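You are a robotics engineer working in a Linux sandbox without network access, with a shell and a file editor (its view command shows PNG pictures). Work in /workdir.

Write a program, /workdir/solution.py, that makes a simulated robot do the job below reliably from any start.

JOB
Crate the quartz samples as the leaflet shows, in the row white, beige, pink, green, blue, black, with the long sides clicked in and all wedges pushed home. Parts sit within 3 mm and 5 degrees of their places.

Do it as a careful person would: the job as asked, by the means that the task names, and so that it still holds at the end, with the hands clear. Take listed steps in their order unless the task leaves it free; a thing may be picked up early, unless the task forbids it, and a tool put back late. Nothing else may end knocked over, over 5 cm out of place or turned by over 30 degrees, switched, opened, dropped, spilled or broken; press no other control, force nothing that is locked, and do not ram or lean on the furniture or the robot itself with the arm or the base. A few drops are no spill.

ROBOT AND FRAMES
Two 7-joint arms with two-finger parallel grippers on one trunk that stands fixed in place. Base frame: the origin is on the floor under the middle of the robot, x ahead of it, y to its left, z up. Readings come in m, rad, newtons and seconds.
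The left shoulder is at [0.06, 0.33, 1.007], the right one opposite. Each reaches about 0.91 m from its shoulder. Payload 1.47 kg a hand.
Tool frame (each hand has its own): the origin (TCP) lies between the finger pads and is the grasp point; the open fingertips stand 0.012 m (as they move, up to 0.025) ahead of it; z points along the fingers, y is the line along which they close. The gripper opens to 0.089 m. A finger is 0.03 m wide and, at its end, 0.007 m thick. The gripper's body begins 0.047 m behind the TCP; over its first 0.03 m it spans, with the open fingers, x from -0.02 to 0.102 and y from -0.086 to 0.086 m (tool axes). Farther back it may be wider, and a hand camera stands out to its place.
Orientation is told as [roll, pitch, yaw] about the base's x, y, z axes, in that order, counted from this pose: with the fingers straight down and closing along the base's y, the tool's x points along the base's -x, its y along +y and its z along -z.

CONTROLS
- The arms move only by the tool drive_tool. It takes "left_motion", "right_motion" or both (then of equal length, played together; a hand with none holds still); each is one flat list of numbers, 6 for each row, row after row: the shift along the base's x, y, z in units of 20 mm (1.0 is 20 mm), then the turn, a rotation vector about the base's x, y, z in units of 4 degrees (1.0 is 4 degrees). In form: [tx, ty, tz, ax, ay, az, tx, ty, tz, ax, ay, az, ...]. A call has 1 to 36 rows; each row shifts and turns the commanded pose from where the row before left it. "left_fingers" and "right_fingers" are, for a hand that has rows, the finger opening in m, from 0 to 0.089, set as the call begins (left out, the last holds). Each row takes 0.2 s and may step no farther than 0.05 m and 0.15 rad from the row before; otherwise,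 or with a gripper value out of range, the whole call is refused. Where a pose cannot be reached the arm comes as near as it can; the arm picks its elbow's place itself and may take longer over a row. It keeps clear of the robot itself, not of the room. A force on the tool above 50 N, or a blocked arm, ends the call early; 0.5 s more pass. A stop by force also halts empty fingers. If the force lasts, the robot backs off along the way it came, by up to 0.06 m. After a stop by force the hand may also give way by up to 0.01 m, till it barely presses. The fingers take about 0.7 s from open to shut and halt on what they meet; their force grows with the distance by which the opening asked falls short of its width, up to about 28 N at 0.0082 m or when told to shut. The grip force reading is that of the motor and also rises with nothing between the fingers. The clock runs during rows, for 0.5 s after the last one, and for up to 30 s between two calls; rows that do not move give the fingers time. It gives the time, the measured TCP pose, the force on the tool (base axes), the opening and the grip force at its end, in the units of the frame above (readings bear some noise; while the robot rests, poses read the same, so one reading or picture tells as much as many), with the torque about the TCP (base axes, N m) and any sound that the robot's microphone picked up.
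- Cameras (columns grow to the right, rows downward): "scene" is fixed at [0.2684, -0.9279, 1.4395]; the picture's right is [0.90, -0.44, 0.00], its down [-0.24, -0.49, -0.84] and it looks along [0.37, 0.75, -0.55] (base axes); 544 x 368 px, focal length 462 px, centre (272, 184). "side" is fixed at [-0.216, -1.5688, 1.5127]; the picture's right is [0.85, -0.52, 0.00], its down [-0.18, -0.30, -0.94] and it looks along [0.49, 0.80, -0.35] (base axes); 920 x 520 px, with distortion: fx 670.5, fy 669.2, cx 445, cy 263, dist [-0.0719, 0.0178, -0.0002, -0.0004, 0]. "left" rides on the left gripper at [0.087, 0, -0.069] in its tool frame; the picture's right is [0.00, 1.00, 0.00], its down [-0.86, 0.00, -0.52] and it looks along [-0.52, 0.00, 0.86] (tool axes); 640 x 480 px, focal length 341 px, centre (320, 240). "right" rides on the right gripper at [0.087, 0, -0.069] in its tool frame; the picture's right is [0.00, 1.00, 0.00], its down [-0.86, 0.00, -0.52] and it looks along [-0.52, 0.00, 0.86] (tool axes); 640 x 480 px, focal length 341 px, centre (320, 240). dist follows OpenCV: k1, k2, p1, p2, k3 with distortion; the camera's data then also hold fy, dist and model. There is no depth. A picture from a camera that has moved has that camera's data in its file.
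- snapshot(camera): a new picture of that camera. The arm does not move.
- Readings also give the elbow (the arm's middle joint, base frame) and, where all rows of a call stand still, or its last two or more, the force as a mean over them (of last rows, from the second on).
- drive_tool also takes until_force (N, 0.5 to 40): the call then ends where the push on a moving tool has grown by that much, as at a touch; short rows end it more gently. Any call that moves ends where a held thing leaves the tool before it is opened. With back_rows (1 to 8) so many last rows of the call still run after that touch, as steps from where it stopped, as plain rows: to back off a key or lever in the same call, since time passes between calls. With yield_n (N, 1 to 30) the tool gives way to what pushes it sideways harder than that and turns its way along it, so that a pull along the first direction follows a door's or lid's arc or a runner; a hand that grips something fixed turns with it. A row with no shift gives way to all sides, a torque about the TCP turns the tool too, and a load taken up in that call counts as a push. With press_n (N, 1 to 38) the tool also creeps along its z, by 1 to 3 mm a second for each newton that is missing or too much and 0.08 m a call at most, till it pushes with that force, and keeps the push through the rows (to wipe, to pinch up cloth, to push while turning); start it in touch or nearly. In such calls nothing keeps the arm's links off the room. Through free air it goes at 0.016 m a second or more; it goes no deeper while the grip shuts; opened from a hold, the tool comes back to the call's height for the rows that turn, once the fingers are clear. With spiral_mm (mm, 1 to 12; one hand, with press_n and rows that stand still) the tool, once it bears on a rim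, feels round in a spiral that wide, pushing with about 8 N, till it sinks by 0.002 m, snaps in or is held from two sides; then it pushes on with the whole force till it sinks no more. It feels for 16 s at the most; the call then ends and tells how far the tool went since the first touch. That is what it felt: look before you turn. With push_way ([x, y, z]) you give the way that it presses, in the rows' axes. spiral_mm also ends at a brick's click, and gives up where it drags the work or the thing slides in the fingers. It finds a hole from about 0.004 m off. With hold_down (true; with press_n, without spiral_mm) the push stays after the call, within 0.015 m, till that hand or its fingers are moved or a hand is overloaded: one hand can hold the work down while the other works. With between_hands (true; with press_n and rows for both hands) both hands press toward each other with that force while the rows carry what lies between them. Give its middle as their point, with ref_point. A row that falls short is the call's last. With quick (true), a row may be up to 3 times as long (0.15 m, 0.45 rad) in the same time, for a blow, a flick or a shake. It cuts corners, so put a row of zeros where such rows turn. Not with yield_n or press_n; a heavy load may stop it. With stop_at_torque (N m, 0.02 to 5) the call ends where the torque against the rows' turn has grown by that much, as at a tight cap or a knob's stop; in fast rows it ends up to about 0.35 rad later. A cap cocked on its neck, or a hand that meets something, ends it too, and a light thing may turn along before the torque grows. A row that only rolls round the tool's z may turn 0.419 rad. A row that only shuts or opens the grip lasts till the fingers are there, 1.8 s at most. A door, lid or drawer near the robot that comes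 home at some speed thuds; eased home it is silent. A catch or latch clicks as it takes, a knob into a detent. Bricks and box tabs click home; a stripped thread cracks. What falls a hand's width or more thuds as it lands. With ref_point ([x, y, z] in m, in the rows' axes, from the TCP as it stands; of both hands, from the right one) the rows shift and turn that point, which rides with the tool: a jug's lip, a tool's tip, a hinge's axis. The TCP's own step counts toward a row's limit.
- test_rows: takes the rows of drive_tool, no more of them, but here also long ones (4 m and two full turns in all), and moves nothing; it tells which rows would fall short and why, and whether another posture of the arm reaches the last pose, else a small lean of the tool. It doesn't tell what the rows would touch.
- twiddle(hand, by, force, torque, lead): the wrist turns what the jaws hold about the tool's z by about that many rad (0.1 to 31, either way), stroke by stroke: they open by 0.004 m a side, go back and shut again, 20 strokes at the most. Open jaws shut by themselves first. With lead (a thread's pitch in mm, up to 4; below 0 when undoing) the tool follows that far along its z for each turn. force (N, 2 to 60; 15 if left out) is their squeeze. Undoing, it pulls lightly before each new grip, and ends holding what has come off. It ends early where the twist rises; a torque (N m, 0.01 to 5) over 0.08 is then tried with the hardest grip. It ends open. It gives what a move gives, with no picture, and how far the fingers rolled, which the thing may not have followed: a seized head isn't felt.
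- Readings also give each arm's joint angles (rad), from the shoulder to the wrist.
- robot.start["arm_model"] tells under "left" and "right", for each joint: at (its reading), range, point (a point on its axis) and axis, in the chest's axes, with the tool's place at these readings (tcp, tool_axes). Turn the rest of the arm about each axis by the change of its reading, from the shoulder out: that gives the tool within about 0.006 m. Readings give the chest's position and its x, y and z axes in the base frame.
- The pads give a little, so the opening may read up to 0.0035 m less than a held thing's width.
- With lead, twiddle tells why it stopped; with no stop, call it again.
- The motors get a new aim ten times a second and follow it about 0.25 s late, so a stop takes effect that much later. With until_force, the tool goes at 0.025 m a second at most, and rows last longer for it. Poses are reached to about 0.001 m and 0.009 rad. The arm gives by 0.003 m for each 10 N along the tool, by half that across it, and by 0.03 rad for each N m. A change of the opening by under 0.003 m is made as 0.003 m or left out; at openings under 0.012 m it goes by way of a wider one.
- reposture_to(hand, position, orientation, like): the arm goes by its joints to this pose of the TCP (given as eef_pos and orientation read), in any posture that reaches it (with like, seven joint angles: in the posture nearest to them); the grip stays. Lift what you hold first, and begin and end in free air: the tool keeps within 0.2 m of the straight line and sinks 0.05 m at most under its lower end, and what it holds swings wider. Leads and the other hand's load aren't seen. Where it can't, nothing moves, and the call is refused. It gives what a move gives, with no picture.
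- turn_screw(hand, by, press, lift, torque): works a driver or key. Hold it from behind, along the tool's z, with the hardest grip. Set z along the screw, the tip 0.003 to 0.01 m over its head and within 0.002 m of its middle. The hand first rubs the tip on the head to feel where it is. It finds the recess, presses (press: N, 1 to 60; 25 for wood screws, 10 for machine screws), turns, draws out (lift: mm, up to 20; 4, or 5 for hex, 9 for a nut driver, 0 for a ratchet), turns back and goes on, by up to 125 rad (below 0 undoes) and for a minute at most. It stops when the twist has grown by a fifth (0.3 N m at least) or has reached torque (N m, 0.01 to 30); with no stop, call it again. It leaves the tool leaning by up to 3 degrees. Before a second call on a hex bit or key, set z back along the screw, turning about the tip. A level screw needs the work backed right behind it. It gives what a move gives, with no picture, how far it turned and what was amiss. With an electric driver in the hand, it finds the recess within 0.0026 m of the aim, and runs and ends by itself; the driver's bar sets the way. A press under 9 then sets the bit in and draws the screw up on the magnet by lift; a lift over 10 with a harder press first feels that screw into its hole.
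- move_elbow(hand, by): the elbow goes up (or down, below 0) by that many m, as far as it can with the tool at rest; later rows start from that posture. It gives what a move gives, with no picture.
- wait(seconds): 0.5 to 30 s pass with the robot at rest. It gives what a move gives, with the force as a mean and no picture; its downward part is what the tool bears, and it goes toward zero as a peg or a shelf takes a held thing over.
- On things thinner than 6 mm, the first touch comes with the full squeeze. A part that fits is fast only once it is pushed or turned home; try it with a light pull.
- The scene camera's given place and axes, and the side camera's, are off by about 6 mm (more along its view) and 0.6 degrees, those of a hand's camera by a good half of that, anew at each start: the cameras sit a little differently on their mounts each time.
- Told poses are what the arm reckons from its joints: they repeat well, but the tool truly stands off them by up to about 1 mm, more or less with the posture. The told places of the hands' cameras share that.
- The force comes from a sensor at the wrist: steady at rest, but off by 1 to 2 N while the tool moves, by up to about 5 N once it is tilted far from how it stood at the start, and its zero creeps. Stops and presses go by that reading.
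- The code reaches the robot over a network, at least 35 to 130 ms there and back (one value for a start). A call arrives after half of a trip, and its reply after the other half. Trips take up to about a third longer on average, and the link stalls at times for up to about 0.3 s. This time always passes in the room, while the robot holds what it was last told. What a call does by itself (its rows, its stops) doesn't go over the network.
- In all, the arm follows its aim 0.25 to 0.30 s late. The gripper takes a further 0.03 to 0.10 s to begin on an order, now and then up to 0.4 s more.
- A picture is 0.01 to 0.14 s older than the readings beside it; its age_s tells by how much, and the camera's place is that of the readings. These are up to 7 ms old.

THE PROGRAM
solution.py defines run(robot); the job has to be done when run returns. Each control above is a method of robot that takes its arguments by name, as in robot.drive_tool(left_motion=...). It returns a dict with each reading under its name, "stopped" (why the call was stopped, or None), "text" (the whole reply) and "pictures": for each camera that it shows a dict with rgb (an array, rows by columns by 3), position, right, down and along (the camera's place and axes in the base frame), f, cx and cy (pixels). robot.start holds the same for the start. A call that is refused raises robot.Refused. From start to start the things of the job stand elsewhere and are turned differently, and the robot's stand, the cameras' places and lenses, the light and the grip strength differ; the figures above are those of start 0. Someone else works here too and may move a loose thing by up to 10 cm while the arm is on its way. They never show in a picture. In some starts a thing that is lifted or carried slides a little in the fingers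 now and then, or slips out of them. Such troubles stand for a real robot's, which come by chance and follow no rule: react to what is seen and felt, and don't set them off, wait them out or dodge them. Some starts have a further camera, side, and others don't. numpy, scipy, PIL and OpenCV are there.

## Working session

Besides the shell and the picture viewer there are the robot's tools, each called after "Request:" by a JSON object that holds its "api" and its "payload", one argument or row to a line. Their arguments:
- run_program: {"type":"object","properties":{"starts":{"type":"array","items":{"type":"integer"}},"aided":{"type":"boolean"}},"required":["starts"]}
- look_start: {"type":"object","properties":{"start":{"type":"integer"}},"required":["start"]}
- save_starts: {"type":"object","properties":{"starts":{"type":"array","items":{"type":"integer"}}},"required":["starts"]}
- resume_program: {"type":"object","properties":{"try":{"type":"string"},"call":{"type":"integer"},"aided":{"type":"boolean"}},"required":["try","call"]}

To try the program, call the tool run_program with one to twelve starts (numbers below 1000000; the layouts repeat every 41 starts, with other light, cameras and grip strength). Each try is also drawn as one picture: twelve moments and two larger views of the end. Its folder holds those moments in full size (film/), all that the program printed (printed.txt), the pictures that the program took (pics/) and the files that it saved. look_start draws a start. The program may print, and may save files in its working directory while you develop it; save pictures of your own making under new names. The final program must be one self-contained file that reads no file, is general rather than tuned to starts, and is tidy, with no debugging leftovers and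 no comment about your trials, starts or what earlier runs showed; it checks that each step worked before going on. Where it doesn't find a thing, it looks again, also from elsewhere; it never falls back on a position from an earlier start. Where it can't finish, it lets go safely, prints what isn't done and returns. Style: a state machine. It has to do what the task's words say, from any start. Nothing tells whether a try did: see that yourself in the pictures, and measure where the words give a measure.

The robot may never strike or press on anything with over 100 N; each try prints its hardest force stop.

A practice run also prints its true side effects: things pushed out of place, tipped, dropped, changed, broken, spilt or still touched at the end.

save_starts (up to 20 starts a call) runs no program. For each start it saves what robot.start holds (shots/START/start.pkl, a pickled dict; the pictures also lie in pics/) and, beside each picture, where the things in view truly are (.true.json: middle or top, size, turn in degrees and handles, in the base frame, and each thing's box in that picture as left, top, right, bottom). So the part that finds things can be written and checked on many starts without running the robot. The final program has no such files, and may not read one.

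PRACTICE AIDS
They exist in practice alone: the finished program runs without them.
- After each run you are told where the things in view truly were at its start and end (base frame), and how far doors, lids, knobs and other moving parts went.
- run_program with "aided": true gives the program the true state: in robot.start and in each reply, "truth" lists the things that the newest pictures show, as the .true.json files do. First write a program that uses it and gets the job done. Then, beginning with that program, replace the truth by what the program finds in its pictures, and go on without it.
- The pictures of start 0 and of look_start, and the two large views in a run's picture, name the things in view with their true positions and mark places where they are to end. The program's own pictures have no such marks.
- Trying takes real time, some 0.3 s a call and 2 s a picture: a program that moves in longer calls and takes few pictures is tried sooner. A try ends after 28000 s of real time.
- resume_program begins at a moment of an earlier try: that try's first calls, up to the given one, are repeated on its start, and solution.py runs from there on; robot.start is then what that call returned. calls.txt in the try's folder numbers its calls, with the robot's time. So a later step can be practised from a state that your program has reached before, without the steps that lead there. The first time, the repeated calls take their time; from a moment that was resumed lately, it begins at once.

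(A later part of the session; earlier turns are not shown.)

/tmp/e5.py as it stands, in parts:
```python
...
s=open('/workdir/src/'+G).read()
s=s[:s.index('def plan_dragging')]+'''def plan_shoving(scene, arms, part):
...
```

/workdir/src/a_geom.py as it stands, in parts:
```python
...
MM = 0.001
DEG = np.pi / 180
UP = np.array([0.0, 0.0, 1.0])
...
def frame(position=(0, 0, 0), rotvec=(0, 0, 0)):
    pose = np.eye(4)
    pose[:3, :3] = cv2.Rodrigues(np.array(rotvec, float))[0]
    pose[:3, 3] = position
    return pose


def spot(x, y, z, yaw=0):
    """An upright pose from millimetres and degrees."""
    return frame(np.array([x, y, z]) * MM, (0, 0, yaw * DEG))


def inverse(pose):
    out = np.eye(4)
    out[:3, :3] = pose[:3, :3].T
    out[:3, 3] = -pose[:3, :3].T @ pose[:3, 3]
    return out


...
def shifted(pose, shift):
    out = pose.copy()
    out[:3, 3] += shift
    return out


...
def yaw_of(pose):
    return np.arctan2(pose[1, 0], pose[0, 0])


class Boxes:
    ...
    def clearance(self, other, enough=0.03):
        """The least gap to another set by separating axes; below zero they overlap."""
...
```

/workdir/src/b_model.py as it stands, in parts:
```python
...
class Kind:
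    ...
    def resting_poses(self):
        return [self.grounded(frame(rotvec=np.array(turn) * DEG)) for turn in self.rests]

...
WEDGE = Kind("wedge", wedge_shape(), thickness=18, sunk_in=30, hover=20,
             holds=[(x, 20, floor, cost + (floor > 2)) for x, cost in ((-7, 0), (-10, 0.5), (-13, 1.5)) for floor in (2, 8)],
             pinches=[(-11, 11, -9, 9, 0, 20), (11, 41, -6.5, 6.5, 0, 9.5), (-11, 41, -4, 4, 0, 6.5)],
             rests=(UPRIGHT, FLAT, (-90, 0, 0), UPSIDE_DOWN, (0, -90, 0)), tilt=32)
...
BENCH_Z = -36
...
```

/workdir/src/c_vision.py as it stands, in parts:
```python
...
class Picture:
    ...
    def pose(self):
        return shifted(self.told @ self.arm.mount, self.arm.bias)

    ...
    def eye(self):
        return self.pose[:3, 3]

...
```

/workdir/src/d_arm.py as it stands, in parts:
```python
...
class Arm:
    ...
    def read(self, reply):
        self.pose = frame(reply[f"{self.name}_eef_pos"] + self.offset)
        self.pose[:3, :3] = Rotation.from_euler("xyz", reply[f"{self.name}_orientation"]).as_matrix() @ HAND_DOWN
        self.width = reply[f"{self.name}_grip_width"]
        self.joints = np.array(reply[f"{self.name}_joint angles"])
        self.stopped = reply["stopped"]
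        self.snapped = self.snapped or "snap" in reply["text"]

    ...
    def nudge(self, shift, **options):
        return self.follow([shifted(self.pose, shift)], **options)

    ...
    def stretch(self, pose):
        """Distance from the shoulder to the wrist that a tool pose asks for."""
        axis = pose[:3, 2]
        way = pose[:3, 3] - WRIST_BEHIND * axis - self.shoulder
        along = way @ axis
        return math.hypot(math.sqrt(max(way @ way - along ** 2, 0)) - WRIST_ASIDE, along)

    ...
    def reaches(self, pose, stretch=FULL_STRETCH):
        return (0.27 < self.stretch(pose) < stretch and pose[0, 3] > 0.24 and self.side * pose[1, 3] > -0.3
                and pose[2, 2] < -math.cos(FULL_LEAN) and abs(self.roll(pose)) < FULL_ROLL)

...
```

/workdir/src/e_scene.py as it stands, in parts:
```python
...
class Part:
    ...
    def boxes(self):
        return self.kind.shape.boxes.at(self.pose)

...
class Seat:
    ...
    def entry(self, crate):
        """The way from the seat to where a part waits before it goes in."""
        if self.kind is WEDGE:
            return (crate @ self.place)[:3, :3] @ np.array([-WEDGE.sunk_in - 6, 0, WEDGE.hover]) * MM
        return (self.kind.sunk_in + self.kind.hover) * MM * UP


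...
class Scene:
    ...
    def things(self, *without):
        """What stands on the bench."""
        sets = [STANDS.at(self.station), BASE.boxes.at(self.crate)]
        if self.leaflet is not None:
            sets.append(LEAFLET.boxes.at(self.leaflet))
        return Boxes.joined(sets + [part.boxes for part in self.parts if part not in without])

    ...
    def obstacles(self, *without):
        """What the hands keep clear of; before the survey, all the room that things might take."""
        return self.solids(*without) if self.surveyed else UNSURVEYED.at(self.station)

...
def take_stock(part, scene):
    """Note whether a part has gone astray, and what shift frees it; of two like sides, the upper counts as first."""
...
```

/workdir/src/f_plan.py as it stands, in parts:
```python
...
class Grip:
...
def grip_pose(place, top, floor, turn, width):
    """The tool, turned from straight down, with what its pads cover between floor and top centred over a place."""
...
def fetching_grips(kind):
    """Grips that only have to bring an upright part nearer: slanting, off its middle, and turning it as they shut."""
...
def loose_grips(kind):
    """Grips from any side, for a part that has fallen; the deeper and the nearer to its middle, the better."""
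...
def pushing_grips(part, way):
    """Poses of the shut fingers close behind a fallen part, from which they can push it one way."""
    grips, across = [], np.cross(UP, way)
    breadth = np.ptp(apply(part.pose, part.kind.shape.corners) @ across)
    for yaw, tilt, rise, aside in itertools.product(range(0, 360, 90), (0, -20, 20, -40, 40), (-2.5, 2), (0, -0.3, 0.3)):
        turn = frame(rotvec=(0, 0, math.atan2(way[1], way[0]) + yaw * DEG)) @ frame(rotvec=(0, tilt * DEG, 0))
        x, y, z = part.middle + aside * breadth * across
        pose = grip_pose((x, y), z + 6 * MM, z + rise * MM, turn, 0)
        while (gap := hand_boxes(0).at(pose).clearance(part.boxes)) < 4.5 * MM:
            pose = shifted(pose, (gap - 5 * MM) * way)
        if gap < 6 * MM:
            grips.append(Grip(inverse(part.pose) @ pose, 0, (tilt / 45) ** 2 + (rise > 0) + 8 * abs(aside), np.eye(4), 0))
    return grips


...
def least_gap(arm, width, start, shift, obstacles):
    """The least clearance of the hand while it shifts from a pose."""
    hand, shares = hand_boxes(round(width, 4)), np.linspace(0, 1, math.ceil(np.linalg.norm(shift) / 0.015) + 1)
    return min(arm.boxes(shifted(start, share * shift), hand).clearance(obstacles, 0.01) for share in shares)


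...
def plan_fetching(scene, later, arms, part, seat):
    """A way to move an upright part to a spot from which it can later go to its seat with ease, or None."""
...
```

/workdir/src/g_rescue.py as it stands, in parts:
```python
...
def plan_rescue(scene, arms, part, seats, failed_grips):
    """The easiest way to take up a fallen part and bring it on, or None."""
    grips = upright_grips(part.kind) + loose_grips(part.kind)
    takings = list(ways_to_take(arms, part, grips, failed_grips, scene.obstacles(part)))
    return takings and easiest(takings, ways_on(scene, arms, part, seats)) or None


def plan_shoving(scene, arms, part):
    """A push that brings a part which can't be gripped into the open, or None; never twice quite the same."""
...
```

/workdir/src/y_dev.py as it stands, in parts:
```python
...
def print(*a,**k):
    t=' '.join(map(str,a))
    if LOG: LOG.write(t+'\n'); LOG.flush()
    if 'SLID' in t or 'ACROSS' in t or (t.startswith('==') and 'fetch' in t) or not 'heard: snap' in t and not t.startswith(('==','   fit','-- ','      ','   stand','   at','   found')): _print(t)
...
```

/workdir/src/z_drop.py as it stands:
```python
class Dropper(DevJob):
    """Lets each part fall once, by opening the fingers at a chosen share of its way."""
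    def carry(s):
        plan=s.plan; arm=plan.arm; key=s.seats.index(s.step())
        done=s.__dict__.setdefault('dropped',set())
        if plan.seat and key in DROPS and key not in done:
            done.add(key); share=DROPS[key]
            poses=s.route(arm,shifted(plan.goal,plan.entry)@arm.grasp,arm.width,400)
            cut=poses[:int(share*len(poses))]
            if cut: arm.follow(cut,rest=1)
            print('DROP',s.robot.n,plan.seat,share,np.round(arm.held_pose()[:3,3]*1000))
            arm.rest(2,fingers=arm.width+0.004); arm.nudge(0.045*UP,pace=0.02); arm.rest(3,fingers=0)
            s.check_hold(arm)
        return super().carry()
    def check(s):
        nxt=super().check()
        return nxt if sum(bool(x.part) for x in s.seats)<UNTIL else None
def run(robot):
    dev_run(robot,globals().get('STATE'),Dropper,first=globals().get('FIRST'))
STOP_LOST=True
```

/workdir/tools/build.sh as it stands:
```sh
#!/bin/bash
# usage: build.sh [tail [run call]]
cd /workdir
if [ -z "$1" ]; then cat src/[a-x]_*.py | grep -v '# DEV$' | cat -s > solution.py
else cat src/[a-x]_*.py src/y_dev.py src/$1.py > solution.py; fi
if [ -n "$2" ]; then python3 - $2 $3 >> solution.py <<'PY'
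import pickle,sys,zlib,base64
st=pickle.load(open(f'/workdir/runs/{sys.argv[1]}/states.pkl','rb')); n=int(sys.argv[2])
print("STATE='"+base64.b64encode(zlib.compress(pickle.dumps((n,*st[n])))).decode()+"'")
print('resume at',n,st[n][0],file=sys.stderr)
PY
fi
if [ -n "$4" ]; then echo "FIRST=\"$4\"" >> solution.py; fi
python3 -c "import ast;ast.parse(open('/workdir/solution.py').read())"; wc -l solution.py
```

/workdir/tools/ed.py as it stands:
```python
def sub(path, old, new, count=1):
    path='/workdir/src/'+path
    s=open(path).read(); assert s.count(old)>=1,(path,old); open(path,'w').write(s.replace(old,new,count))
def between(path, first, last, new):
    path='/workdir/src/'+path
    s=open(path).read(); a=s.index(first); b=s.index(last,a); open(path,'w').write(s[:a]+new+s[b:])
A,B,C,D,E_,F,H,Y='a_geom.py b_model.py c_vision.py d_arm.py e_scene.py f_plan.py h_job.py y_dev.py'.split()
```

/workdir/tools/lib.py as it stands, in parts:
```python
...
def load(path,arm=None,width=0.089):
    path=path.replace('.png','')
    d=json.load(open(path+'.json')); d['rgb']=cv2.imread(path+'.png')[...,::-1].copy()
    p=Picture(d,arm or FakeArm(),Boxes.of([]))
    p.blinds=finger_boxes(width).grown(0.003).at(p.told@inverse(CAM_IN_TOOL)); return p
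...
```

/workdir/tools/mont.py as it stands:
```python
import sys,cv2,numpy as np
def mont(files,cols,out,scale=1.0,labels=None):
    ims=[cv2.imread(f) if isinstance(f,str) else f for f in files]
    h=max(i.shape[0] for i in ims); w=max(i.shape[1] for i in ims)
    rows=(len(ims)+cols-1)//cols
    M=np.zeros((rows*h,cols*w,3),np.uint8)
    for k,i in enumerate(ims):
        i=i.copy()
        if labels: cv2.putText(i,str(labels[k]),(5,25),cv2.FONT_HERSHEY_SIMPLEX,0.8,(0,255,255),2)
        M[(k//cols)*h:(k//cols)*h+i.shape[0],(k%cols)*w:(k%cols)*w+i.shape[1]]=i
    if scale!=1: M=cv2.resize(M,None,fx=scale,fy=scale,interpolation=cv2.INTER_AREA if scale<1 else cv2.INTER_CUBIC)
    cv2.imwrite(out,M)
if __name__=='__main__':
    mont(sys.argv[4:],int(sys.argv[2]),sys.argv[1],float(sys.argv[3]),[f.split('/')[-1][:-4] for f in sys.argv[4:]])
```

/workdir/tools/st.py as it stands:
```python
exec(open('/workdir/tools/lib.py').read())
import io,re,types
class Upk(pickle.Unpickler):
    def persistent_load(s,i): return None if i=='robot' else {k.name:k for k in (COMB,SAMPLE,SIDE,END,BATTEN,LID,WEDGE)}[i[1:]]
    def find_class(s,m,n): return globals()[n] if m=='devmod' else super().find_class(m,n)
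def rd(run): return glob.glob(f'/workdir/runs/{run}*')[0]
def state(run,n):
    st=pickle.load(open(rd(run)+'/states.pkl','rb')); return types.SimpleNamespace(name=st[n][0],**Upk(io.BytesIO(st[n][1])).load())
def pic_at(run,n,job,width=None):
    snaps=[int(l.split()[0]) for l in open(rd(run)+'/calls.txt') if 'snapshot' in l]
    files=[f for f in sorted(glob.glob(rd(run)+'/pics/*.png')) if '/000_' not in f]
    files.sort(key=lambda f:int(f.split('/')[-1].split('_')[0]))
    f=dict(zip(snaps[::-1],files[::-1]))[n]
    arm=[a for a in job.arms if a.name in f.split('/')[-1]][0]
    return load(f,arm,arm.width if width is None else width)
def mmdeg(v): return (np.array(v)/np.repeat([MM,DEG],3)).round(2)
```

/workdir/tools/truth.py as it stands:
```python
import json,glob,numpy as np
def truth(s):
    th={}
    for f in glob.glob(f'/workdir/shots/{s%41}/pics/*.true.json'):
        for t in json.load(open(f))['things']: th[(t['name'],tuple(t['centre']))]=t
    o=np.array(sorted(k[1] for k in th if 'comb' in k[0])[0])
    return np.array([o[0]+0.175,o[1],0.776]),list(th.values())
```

```bash
cd /workdir; grep -c "left the fingers" runs/0[12]*/log.txt | grep -v ":0"; grep -H "SLID\|Trouble" runs/019*/log.txt runs/02[0-4]*/log.txt | cut -c1-110 | head -50; cat tools/lib.py | head -60; cat tools/t19.py
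```

```text
runs/022_start0/log.txt:1
runs/024_start40/log.txt:1
runs/027_start25/log.txt:6
runs/029_start25/log.txt:5
runs/019_start12/log.txt:Trouble in grip: the fingers met something on their way to the batten
runs/019_start12/log.txt:Trouble in lower: the near comb doesn't go in
runs/019_start12/log.txt:Trouble in lower: the near comb doesn't go in
runs/019_start12/log.txt:Trouble in lower: the near comb doesn't go in
runs/019_start12/log.txt:Trouble in lower: the near comb doesn't go in
runs/019_start12/log.txt:Trouble in lower: the near comb doesn't go in
runs/019_start12/log.txt:Trouble in lower: the near comb doesn't go in
runs/019_start25/log.txt:Trouble in grip: the fingers met something on their way to the batten
runs/019_start25/log.txt:Trouble in approach: the batten isn't seen where it was
runs/020_start0/log.txt:   fit hand 0.7 20 slid 0.89 18 [-0.9 -2.4 -0.4] SLID
runs/020_start0/log.txt:   fit hand 0.2 20 slid 0.83 23 [ 0.5 -5.2 -1.3] SLID
runs/020_start0/log.txt:   fit hand 0.34 32 slid 0.74 37 [ 0.1 -5.2 -1.1] SLID
runs/020_start0/log.txt:   fit hand 0.48 80 slid 0.69 83 [ 0.5 -5.3 -1.4] SLID
runs/020_start0/log.txt:   fit hand 0.45 86 slid 0.68 82 [ 1.2 -2.   1.9] SLID
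runs/020_start0/log.txt:Trouble in click_in: the far long side doesn't click in
runs/020_start0/log.txt:   fit hand 0.34 86 slid 0.52 84 [ 1.   0.6 -6.4] SLID
runs/020_start0/log.txt:   fit hand 0.14 60 slid 0.31 77 [  1.1 -13.2  -7.5] SLID
runs/020_start0/log.txt:   fit hand 0.14 60 slid 0.31 80 [ -1.6 -15.3  11.3] SLID
runs/020_start0/log.txt:Trouble in lower: the long side doesn't go in
runs/020_start0/log.txt:Trouble in approach: the long side isn't seen where it was
runs/020_start12/log.txt:Trouble in approach: the batten isn't seen where it was
runs/020_start12/log.txt:   fit hand 0.72 23 slid 0.94 23 [-0.  -6.   2.1] SLID
runs/020_start12/log.txt:   fit hand 0.5 58 slid 0.64 69 [-0.6 -2.8  1. ] SLID
runs/020_start12/log.txt:Trouble in lower: the long side doesn't go in
runs/020_start12/log.txt:   fit hand 0.5 60 slid 0.65 64 [-0.6 -3.   1.4] SLID
runs/020_start12/log.txt:   fit hand 0.5 71 slid 0.64 68 [ 0.9 -1.9 -4.2] SLID
runs/020_start12/log.txt:Trouble in lower: the long side doesn't go in
runs/020_start12/log.txt:   fit hand 0.66 76 slid 0.78 68 [0.6 2.8 1.7] SLID
runs/020_start12/log.txt:   fit hand 0.44 61 slid 0.63 68 [-0.  -4.2 -0.8] SLID
runs/020_start12/log.txt:Trouble in grip: stopped while lifting: stopped in row 4 (left hand): the held thing 
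runs/020_start12/log.txt:Trouble in approach: the batten isn't seen where it was
runs/020_start12/log.txt:Trouble in approach: the batten isn't seen where it was
runs/020_start12/log.txt:   fit hand 0.5 38 slid 0.84 38 [ 0.9 -2.9 -1. ] SLID
runs/020_start12/log.txt:Trouble in push_in: the far right wedge doesn't go home
runs/020_start12/log.txt:Trouble in approach: there is no free way
runs/020_start12/log.txt:Trouble in approach: there is no free way
runs/020_start12/log.txt:Trouble in approach: there is no free way
runs/020_start12/log.txt:Trouble in approach: there is no free way
runs/020_start12/log.txt:Trouble in approach: there is no free way
runs/020_start12/log.txt:Trouble in approach: there is no free way
runs/020_start29/log.txt:   fit hand 0.21 42 slid 0.36 56 [-1.7  4.1 -3.1] SLID
runs/020_start29/log.txt:   fit hand 0.03 70 slid 0.25 77 [ 0.2  3.  -0.7] SLID
runs/020_start29/log.txt:   fit hand 0.42 64 slid 0.58 63 [ 0.2 -5.3  3.1] SLID
runs/020_start29/log.txt:   fit hand 0.63 23 slid 0.91 23 [ 0.2 -2.  -1.5] SLID
runs/020_start29/log.txt:   fit hand 0.77 40 slid 0.94 40 [ 1.2 -3.2 -1.5] SLID
runs/020_start29/log.txt:Trouble in push_in: the far right wedge doesn't go home
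runs/020_start29/log.txt:   fit hand 0.72 40 slid 0.95 39 [ 0.5 -2.7 -1.8] SLID
runs/020_start29/log.txt:Trouble in push_in: the far right wedge doesn't go home
runs/020_start29/log.txt:   fit hand 0.4 39 slid 0.8 39 [1.1 0.1 3.2] SLID
runs/020_start29/log.txt:   fit hand 0.64 39 slid 0.92 39 [ 0.2 -2.3 -2.1] SLID
import glob,json,pickle,sys,time
src=''.join(open(f).read() for f in sorted(glob.glob('/workdir/src/[a-x]_*.py')))
exec(compile(src,'core','exec'))
sys.path.insert(0,'/workdir/tools')
from truth import truth
from mont import mont
np.set_printoptions(precision=4,suppress=True,linewidth=160)
class FakeArm:
    def __init__(s): s.mount=np.eye(4); s.bias=np.zeros(3)
CAM_IN_TOOL=np.eye(4); CAM_IN_TOOL[:3,:3]=Rotation.from_matrix(np.array([[0,1,0],[-0.855,0,-0.519],[-0.519,0,0.855]]).T).as_matrix(); CAM_IN_TOOL[:3,3]=[0.087,0,-0.069]
def load(path,arm=None,width=0.089):
    path=path.replace('.png','')
    d=json.load(open(path+'.json')); d['rgb']=cv2.imread(path+'.png')[...,::-1].copy()
    p=Picture(d,arm or FakeArm(),Boxes.of([]))
    p.blinds=finger_boxes(width).grown(0.003).at(p.told@inverse(CAM_IN_TOOL)); return p
def draw(pic,items,obst=None,k=2):
    im=cv2.resize(np.ascontiguousarray(pic.rgb[...,::-1]),None,fx=k,fy=k,interpolation=cv2.INTER_CUBIC)
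    for it in items:
        shape,pose=it[:2]; col=it[2] if len(it)>2 else (0,255,0)
        idx=visible_edges(pic,shape,pose,obst or Boxes.of([]))
        if len(idx):
            px,n=edge_lines(pic,shape,pose,idx)
            for p,nn in zip(px,n):
                t=np.array([nn[1],-nn[0]])*1.5; a=((p+0.5)*k-0.5+t)*16; b=((p+0.5)*k-0.5-t)*16
                cv2.line(im,tuple(a.astype(int)),tuple(b.astype(int)),col,1,cv2.LINE_AA,4)
    return im
def robot_of(s):
    class R: start=pickle.load(open(f'/workdir/shots/{s}/start.pkl','rb'))
    return R
def part_from_truth(t):
    c=np.array(t['centre']); n=t['name']; yaw=t['yaw']*DEG
    if 'wedge' in n:
        p=frame(c,(0,0,yaw+np.pi/2))@frame((-0.015,0,-0.010)); return Part(WEDGE,p)
    if 'batten' in n: return Part(BATTEN,frame(c,(0,0,yaw))@frame((0,0,-0.0075)))
    if 'lid' in n: return Part(LID,frame(c,(0,0,yaw))@frame((0,0,-0.0135)))
def true_scene(s):
    P,th=truth(s); sc=Scene(frame(P),frame(P),[],None,True)
    for k,st in((COMB,COMB_STANDS),(SIDE,SIDE_STANDS),(END,END_STANDS)): sc.parts+=[Part(k,sc.station@x,sunk=22) for x in st]
    sc.parts+=[Part(SAMPLE,sc.station@x,c,22) for x,c in zip(SAMPLE_STANDS,'beige green black white blue pink'.split())]
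    for t in th:
        p=part_from_truth(t)
        if p: p.pose[2,3]=0.74; sc.parts.append(p)
    return sc
def survey_of(run):
    s=int(run.split('start')[1]); cal=pickle.load(open(f'/workdir/runs/{run}/cal.pkl','rb'))
    arms={}
    for n in cal:
        a=FakeArm(); a.mount=cal[n][0]; a.bias=cal['left'][1][:3,3]-cal[n][1][:3,3]; arms[n]=a
    pics=[load(f,arms[f.split('_')[-1][:-4]]) for f in sorted(glob.glob(f'/workdir/runs/{run}/pics/*_left.png')+glob.glob(f'/workdir/runs/{run}/pics/*_right.png')) if '/000_' not in f]
    tr=true_scene(s); sc=Scene(cal['left'][1],cal['left'][1],[],None,True)
    for k,st in((COMB,COMB_STANDS),(SIDE,SIDE_STANDS),(END,END_STANDS),(SAMPLE,SAMPLE_STANDS)): sc.parts+=[Part(k,sc.station@x,sunk=22) for x in st]
    return sc,pics,tr
RUNS='007_start8 007_start29 009_start18 009_start12 009_start22 009_start25 009_start33 009_start34 009_start3 010_start36'.split()
exec(open('/workdir/tools/lib.py').read())
rng=np.random.default_rng(int(sys.argv[1]))
def desc(pl):
    if not pl: return 'NONE'
    g=pl.grip; z=pl.pick[:3,2]
    what='shove %.0f'%(np.linalg.norm(pl.entry)*1000) if not g.width else 'seat' if pl.seat else 'hand z%.2f'%(pl.goal[2,3]) if pl.handing else 'up' if pl.goal[2,2]>0.9 else 'lay'
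    return f"{what} {pl.arm.name[0]} w{g.width*1000:.0f} lean{np.degrees(np.arccos(-z[2])):.0f} c{pl.cost:.1f}"
for kind in [k for k in KIT if k.name[:3] in sys.argv[2].split(',')]:
    t=time.time(); print(kind.name,len(loose_grips(kind)),f'{time.time()-t:.0f}s')
    for trial in range(int(sys.argv[3])):
        s=int(rng.choice([0,8,12,30,25])); sc=true_scene(s); R=robot_of(s); arms=[Arm(R,n) for n in('left','right')]; arms[0].partner,arms[1].partner=arms[::-1]
        seats=leaflet_steps(); sc=sc.foreseen(seats,kind); part=[p for p in sc.parts if p.kind is kind][0]
        seat=[x for x in seats if x.takes(part)][0]
        rests=[r for r in kind.resting_poses() if r[2,2]<0.5]
        rest=rests[trial%len(rests)]
        while True:
            x,y,yaw=rng.uniform((-190,-300,0),(120,300,360))
            part.pose=sc.station@spot(x,y,BENCH_Z,yaw)@rest
            if part.boxes.clearance(sc.things(part))>0.002: break
        take_stock(part,sc); t=time.time()
        pl=plan_rescue(sc,arms,part,[seat],[]); t1=time.time()-t
        if not pl: pl=plan_shoving(sc,arms,part)
        print('    ->',s,np.round([x,y,yaw]),'room %.0f'%(part.boxes.clearance(sc.things(part))*1000),desc(pl),f'{t1:.0f}s {time.time()-t:.0f}s',flush=True)
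```

```bash
cd /workdir; cat tools/t20.py | head -30; python3 -c "
import pickle
st=pickle.load(open('runs/031_start83/states.pkl','rb'))
print([(k,v[0]) for k,v in st.items() if k>405])"
```

```text
# t20 RUN SEARCHCALL [k]: rerun the finder on the pictures of a search
exec(open('/workdir/tools/st.py').read())
run,n=sys.argv[1],int(sys.argv[2])
st=pickle.load(open(rd(run)+'/states.pkl','rb')); nxt=min([k for k in st if k>n],default=10**6)
calls=[c for c in (int(l.split()[0]) for l in open(rd(run)+'/calls.txt') if 'snapshot' in l) if n<c<=nxt]
J=state(run,n); sc=J.scene
if not any(map(sc.missing,KIT)): J=state(run,min(k for k in st if k>n and st[k][0]!='x')); sc=J.scene
pics=[pic_at(run,c,J,0.089) for c in calls]
J0=state(run,n); x,y,z=apply(inverse(sc.station),J0.last_seen)/MM; region=sc.region(x,y,0.22,0.22)
kind=[k for k in KIT if sc.missing(k)][0]; known=sc.solids(); t=time.time()
_add=add_best; FITS=[]
def add_best(kind,fits,scene,pictures):
    FITS.extend(sorted(fits,key=lambda fit:(0.3-fit.share)*fit.count**0.25)); return _add(kind,fits,scene,pictures)
_l=lines_in_space; L=[]
def lines_in_space(*a): L.extend(_l(*a)); return L
find_anywhere(kind,sc,pics,region,[s for s in J.seats if not s.part])
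seen=[]
for f in FITS:
    m=apply(f.pose,kind.shape.middle)
    if len(seen)<4 and all(np.linalg.norm(m-s)>0.002 for s in seen):
        seen.append(m); print(round(f.share,2),f.count,m.round(4),f.pose[2,:3].round(2),round(kind.shape.boxes.at(f.pose).clearance(known)*1000,1))
print(calls,len(FITS),'%.0fs'%(time.time()-t))
if len(sys.argv)>3:
    ims=[]; c=seen[0] if sys.argv[3]=='b' else np.array(eval(sys.argv[3]))
    for p in pics:
        im=draw(p,[(kind.shape,FITS[0].pose)],known,1)
        for k,(e,w) in enumerate(L[:20]):
            a,b=p.project(e)[0]; cv2.line(im,tuple(a.astype(int)),tuple(b.astype(int)),(0,0,255),1)
        u,v=np.clip(p.project(c)[0],(160,160),(480,320)).astype(int); ims.append(im[v-160:v+160,u-160:u+160])
    mont(ims,3,'/tmp/m.jpg')
[(408, 'grip'), (412, 'carry'), (416, 'recover'), (417, 'search'), (432, 'inspect'), (438, 'choose'), (440, 'grip'), (444, 'carry'), (450, 'push_in'), (454, 'release'), (456, 'check'), (457, 'choose'), (460, 'grip'), (464, 'carry'), (466, 'push_in'), (470, 'release'), (472, 'check'), (473, 'choose'), (476, 'grip'), (480, 'carry'), (483, 'push_in'), (495, 'release'), (497, 'check'), (498, 'choose'), (515, 'inspect'), (522, 'choose'), (539, 'inspect'), (545, 'choose'), (561, 'inspect'), (568, 'choose'), (586, 'inspect'), (592, 'choose'), (609, 'inspect'), (615, 'choose')]
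```

```bash
cd /workdir; cat tools/st.py; cat > tools/t21.py <<'EOF'
exec(open('/workdir/tools/st.py').read())
J=state('031_start83',498); sc=J.scene; part=[p for p in sc.parts if not p.seated][0]
print(part.pose[:3,3],yaw_of(part.pose)/DEG,sc.leaflet[:3,3],sc.crate[:3,3])
obs=sc.obstacles(part)
for name,grips in (('fetch',fetching_grips(WEDGE)),('loose',loose_grips(WEDGE))):
    res=[]
    for arm in J.arms:
        for g in grips:
            pick=part.pose@g.nudge@g.pose
            if arm.reaches(pick):
                res.append((min(least_gap(arm,w,pick,np.zeros(3),obs) for w in (g.span+0.006,g.width)),arm.name,arm.stretch(pick),pick[:3,2].round(2),g.width,g.span,arm.reaches(shifted(pick,0.02*UP))))
    res.sort(key=lambda r:-r[0]); print(name,len(grips),len(res))
    for r in res[:6]: print('  ',r)
EOF
python3 tools/t21.py
```

```text
exec(open('/workdir/tools/lib.py').read())
import io,re,types
class Upk(pickle.Unpickler):
    def persistent_load(s,i): return None if i=='robot' else {k.name:k for k in (COMB,SAMPLE,SIDE,END,BATTEN,LID,WEDGE)}[i[1:]]
    def find_class(s,m,n): return globals()[n] if m=='devmod' else super().find_class(m,n)
def rd(run): return glob.glob(f'/workdir/runs/{run}*')[0]
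def state(run,n):
    st=pickle.load(open(rd(run)+'/states.pkl','rb')); return types.SimpleNamespace(name=st[n][0],**Upk(io.BytesIO(st[n][1])).load())
def pic_at(run,n,job,width=None):
    snaps=[int(l.split()[0]) for l in open(rd(run)+'/calls.txt') if 'snapshot' in l]
    files=[f for f in sorted(glob.glob(rd(run)+'/pics/*.png')) if '/000_' not in f]
    files.sort(key=lambda f:int(f.split('/')[-1].split('_')[0]))
    f=dict(zip(snaps[::-1],files[::-1]))[n]
    arm=[a for a in job.arms if a.name in f.split('/')[-1]][0]
    return load(f,arm,arm.width if width is None else width)
def mmdeg(v): return (np.array(v)/np.repeat([MM,DEG],3)).round(2)
[ 0.7386 -0.0548  0.7399] 100.65972092798005 [ 0.8191 -0.149   0.7529] [0.6243 0.0199 0.7767]
fetch 3328 1787
   (np.float64(-0.0006943660305378622), 'right', 0.6288946437876548, array([-0.05,  0.53, -0.85]), 0.018000000000000002, 0.030519813300443722, np.True_)
   (np.float64(-0.0014554513356540974), 'right', 0.6335691334673706, array([-0.08,  0.77, -0.63]), 0.018000000000000002, 0.030519813300443722, np.True_)
   (np.float64(-0.0018871214050075712), 'right', 0.6289049724564012, array([-0.05,  0.53, -0.85]), 0.018000000000000002, 0.030519813300443722, np.True_)
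   (np.float64(-0.0024954256924191644), 'right', 0.6060509098691851, array([ 0.  ,  0.71, -0.7 ]), 0.018000000000000002, 0.034198074917217484, np.True_)
   (np.float64(-0.003221590760730291), 'right', 0.6330610698701703, array([-0.08,  0.77, -0.63]), 0.018000000000000002, 0.030519813300443722, np.True_)
   (np.float64(-0.004161515172084906), 'right', 0.6024096288594823, array([ 0.04,  0.66, -0.75]), 0.018000000000000002, 0.02184636628012855, np.True_)
loose 1715 200
   (np.float64(-0.024684931577756062), 'left', 0.6279811568081852, array([ 0.09, -0.49, -0.87]), np.float64(0.018000000000000002), np.float64(0.018000000000000002), np.True_)
   (np.float64(-0.024684931577756183), 'left', 0.6279811568081852, array([ 0.09, -0.49, -0.87]), np.float64(0.018000000000000002), np.float64(0.018000000000000002), np.True_)
   (np.float64(-0.02656390870310155), 'left', 0.6053497536471154, array([ 0.09, -0.49, -0.87]), np.float64(0.008), np.float64(0.008), np.True_)
   (np.float64(-0.02657138332355494), 'left', 0.6054714795484889, array([ 0.09, -0.49, -0.87]), np.float64(0.013000000000000001), np.float64(0.013000000000000001), np.True_)
   (np.float64(-0.02657138332355494), 'left', 0.6054714795484889, array([ 0.09, -0.49, -0.87]), np.float64(0.013000000000000001), np.float64(0.013000000000000001), np.True_)
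   (np.float64(-0.02694302555632292), 'left', 0.6246012030985224, array([ 0.09, -0.49, -0.87]), np.float64(0.018000000000000002), np.float64(0.018000000000000002), np.True_)
```

```bash
cd /workdir; cat > /tmp/e.py <<'EOF'
exec(open('/workdir/tools/ed.py').read())
sub(F,"""    for yaw, tilt, rise, aside in itertools.product(range(0, 360, 90), (0, -20, 20, -40, 40), (-2.5, 2), (0, -0.3, 0.3)):
        turn = frame(rotvec=(0, 0, math.atan2(way[1], way[0]) + yaw * DEG)) @ frame(rotvec=(0, tilt * DEG, 0))
        x, y, z = part.middle + aside * breadth * across
        pose = grip_pose((x, y), z + 6 * MM, z + rise * MM, turn, 0)
""","""    slants = np.array([0, -20, 20, -40, 40]) * DEG
    for yaw, tilt, lean, rise, aside in itertools.product(range(0, 360, 90), slants, slants, (-2.5, 2), (0, -0.3, 0.3)):
        turn = frame(rotvec=(0, 0, math.atan2(way[1], way[0]) + yaw * DEG)) @ frame(rotvec=(lean, tilt, 0))
        x, y, z = part.middle + aside * breadth * across
        pose = grip_pose((x, y), z + 6 * MM, z + rise * MM, turn, 0)
""")
sub(F,"""            grips.append(Grip(inverse(part.pose) @ pose, 0, (tilt / 45) ** 2 + (rise > 0) + 8 * abs(aside), np.eye(4), 0))
""","""            cost = 1.6 * tilt ** 2 + 3 * lean ** 2 + (rise > 0) + 8 * abs(aside)
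            grips.append(Grip(inverse(part.pose) @ pose, 0, cost, np.eye(4), 0))
""")
EOF
python3 /tmp/e.py; cat > tools/t21.py <<'EOF'
exec(open('/workdir/tools/st.py').read())
def desc(pl):
    if not pl: return 'NONE'
    g=pl.grip; z=pl.pick[:3,2]
    what='shove %s'%(-pl.entry[:2]*1000).round() if not g.width else 'seat' if pl.seat else 'hand z%.2f'%(pl.goal[2,3]) if pl.handing else 'up' if pl.goal[2,2]>0.9 else 'lay'
    return f"{what} {pl.arm.name[0]} w{g.width*1000:.0f} z{z.round(2)} c{pl.cost:.1f}"
J=state('031_start83',498); sc=J.scene; part=[p for p in sc.parts if not p.seated][0]; seat=[s for s in J.seats if not s.part][0]
part.astray=True; t=time.time(); print(desc(plan_shoving(sc,J.arms,part)),time.time()-t)
rng=np.random.default_rng(1)
for k in range(10):
    rest=WEDGE.resting_poses()[k%4]
    while True:
        x,y,yaw=rng.uniform((85,-120,0),(150,120,360))
        part.pose=sc.station@spot(x,y,BENCH_Z,yaw)@rest
        if part.boxes.clearance(sc.things(part))>0.002: break
    take_stock(part,sc); t=time.time()
    pl=None if part.astray else plan_fetching(sc,sc,J.arms,part,seat); part.astray=True
    pl=pl or plan_rescue(sc,J.arms,part,[seat],[]) or plan_shoving(sc,J.arms,part)
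    print('   ->',np.round([x,y,yaw]),desc(pl),'%.0fs'%(time.time()-t),flush=True)
EOF
python3 tools/t21.py | grep -v STOCK
```

```text
shove [-2. 10.] r w0 z[ 0.19  0.68 -0.71] c6.0 8.99563717842102
   -> [118. 108.  52.] up l w13 z[-0.07 -0.49 -0.87] c8.2 11s
   -> [147. -45. 152.] shove [-9.  5.] r w0 z[ 0.3   0.57 -0.77] c6.8 9s
   -> [139. -22. 198.] shove [-3. 10.] r w0 z[ 0.11  0.69 -0.71] c9.5 8s
   -> [106.  69. 109.] shove [ -2. -10.] l w0 z[ 0.19 -0.68 -0.71] c5.3 9s
   -> [114. -88. 145.] up r w18 z[ 0.03  0.39 -0.92] c6.7 4s
   -> [ 98. -57. 270.] shove [-5.  9.] r w0 z[-0.04  0.7  -0.71] c8.4 8s
   -> [148.  54. 195.] lay l w22 z[ 0.16 -0.62 -0.77] c16.1 7s
   -> [119. -92. 224.] shove [-2. 10.] r w0 z[ 0.15  0.69 -0.71] c5.1 8s
   -> [135.  27. 330.] shove [ 10. -17.] l w0 z[ 0.04 -0.7  -0.71] c10.5 10s
   -> [124. -58. 302.] shove [-5.  8.] r w0 z[ 0.19  0.81 -0.55] c6.5 8s
```

```bash
cd /workdir; sed -i 's/key=s.seats.index(s.step())/key=s.seats.index(plan.seat or s.step())/' src/z_drop.py; tools/build.sh z_drop 030_start83 315; echo 'DROPS={16:0.72,17:0.97,18:0.6}; UNTIL=20' >> solution.py
```

```text
2589 solution.pyresume at 315 choose
```

Request:
{"api": "resume_program", "payload": {
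  "try": "030_start83",
  "call": 315
}}

```text
start 83: the program ran to its end; ended at 1344 s after 210 calls; force stops 0; side effects: none; picture: runs/032_start83/film.png
truly, at the start (base frame, m): notched comb middle [0.45, 0.02, 0.766], turned -90.0 degrees; short crate end middle [0.512, 0.33, 0.798], turned 0.0 degrees; padded batten middle [0.65, 0.51, 0.747], turned 164.0 degrees; notched comb middle [0.494, 0.02, 0.766], turned -90.0 degrees; short crate end middle [0.688, 0.33, 0.798], turned 0.0 degrees; padded batten middle [0.787, 0.181, 0.747], turned 67.0 degrees; white quartz sample middle [0.625, -0.195, 0.786], turned -90.0 degrees; beige quartz sample middle [0.475, -0.195, 0.786], turned -90.0 degrees; pink quartz sample middle [0.725, -0.195, 0.786], turned -90.0 degrees; green quartz sample middle [0.525, -0.195, 0.786], turned -90.0 degrees; blue quartz sample middle [0.675, -0.195, 0.786], turned -90.0 degrees; black quartz sample middle [0.575, -0.195, 0.786], turned -90.0 degrees; slotted crate lid middle [0.613, -0.396, 0.753], turned -177.0 degrees; red crate wedge middle [0.41, -0.037, 0.75], turned 178.0 degrees; red crate wedge middle [0.657, 0.229, 0.75], turned 60.0 degrees; red crate wedge middle [0.502, 0.205, 0.75], turned -8.0 degrees
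truly, at the end (base frame, m): short crate end middle [0.626, 0.125, 0.828], turned 0.0 degrees; padded batten middle [0.6, 0.02, 0.872], turned -90.0 degrees; short crate end middle [0.625, -0.084, 0.828], turned 0.0 degrees; padded batten middle [0.651, 0.02, 0.872], turned -90.0 degrees; white quartz sample middle [0.626, 0.103, 0.824], turned 179.0 degrees; beige quartz sample middle [0.626, 0.07, 0.824], turned -1.0 degrees; pink quartz sample middle [0.626, 0.037, 0.824], turned 179.0 degrees; green quartz sample middle [0.625, 0.004, 0.824], turned 0.0 degrees; blue quartz sample middle [0.625, -0.029, 0.824], turned -1.0 degrees; black quartz sample middle [0.626, -0.062, 0.824], turned 0.0 degrees; slotted crate lid middle [0.625, 0.021, 0.894], turned -90.0 degrees; red crate wedge middle [0.679, -0.034, 0.899], turned 90.0 degrees; red crate wedge middle [0.571, 0.076, 0.899], turned -91.0 degrees; red crate wedge middle [0.679, 0.076, 0.899], turned 90.0 degrees; red crate wedge middle [0.571, -0.034, 0.899], turned -90.0 degrees; long crate side middle [0.679, 0.02, 0.838], turned -90.0 degrees
DROP 323 far left wedge 0.72 [718. 102. 934.]
   #324 t=765 l2 fingers=0.022 [725.3 101.2 963.1] F=[0.4, -0.5, 0.0] w=22.1 heard: thud
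Trouble in carry: the wedge has left the fingers
   ^ 326
STOCK wedge True 0 [761.8 107.1 749.2] [0. 1. 0.]
== #342 fetch wedge fetch-astray w22: left tilt-0 lean-30 tw0 x0 z32 open46 cost7.4
   fit hand 2 0.32 112 slid 0.45 111 [-0.8  0.  -1.3  0.   1.5 -0. ] ACROSS
   SLID 357 None
STOCK wedge False 0 [469.6 116.4 749.9] [0. 0. 1.]
   fit hand 2 0.5 126 slid 0.57 126 [ 0.6 -0.2 -0.5  0.  -0.1  0. ] ACROSS
DROP 397 near right wedge 0.97 [517. -33. 908.]
   #398 t=979 l2 fingers=0.022 [505.4 -33.4 938.2] F=[1.1, -0.5, 0.1] w=22.1 heard: thud
Trouble in carry: the wedge has left the fingers
   ^ 400
STOCK wedge False 0 [479.7 -91.6 749.9] [-0.  0.  1.]
== #423 fetch wedge: right tilt-0 lean-30 tw0 x0 z39 open46 cost1.7
STOCK wedge False 0 [454.5 156.8 749.9] [0. 0. 1.]
DROP 460 near left wedge 0.6 [510.  -7. 935.]
   #461 t=1150 l2 fingers=0.022 [507.    4.  962.3] F=[1.1, -0.2, 0.3] w=22.1 heard: thud
Trouble in carry: the wedge has left the fingers
   ^ 463
STOCK wedge True 0 [412.5 -45.6 748.7] [0. 1. 0.]
== #480 HAND fetch wedge fetch-astray w10: right tilt-90 lean-70 tw0 x45 z5 open34 cost6.2
   fit hand 2 0.42 133 slid 0.47 133 [ 0.9  0.4 -0.4 -0.  -1.5  0.1] ACROSS
== #492 near left wedge fetch-astray w18: left tilt8 lean0 tw0 x-9 z28 open42 cost0.9
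   fit hand 2 0.57 160 slid 0.58 156 [-0.6  0.2  0.1 -0.   0.8  0. ] ACROSS
The samples are crated.
real 584.6922886371613
```

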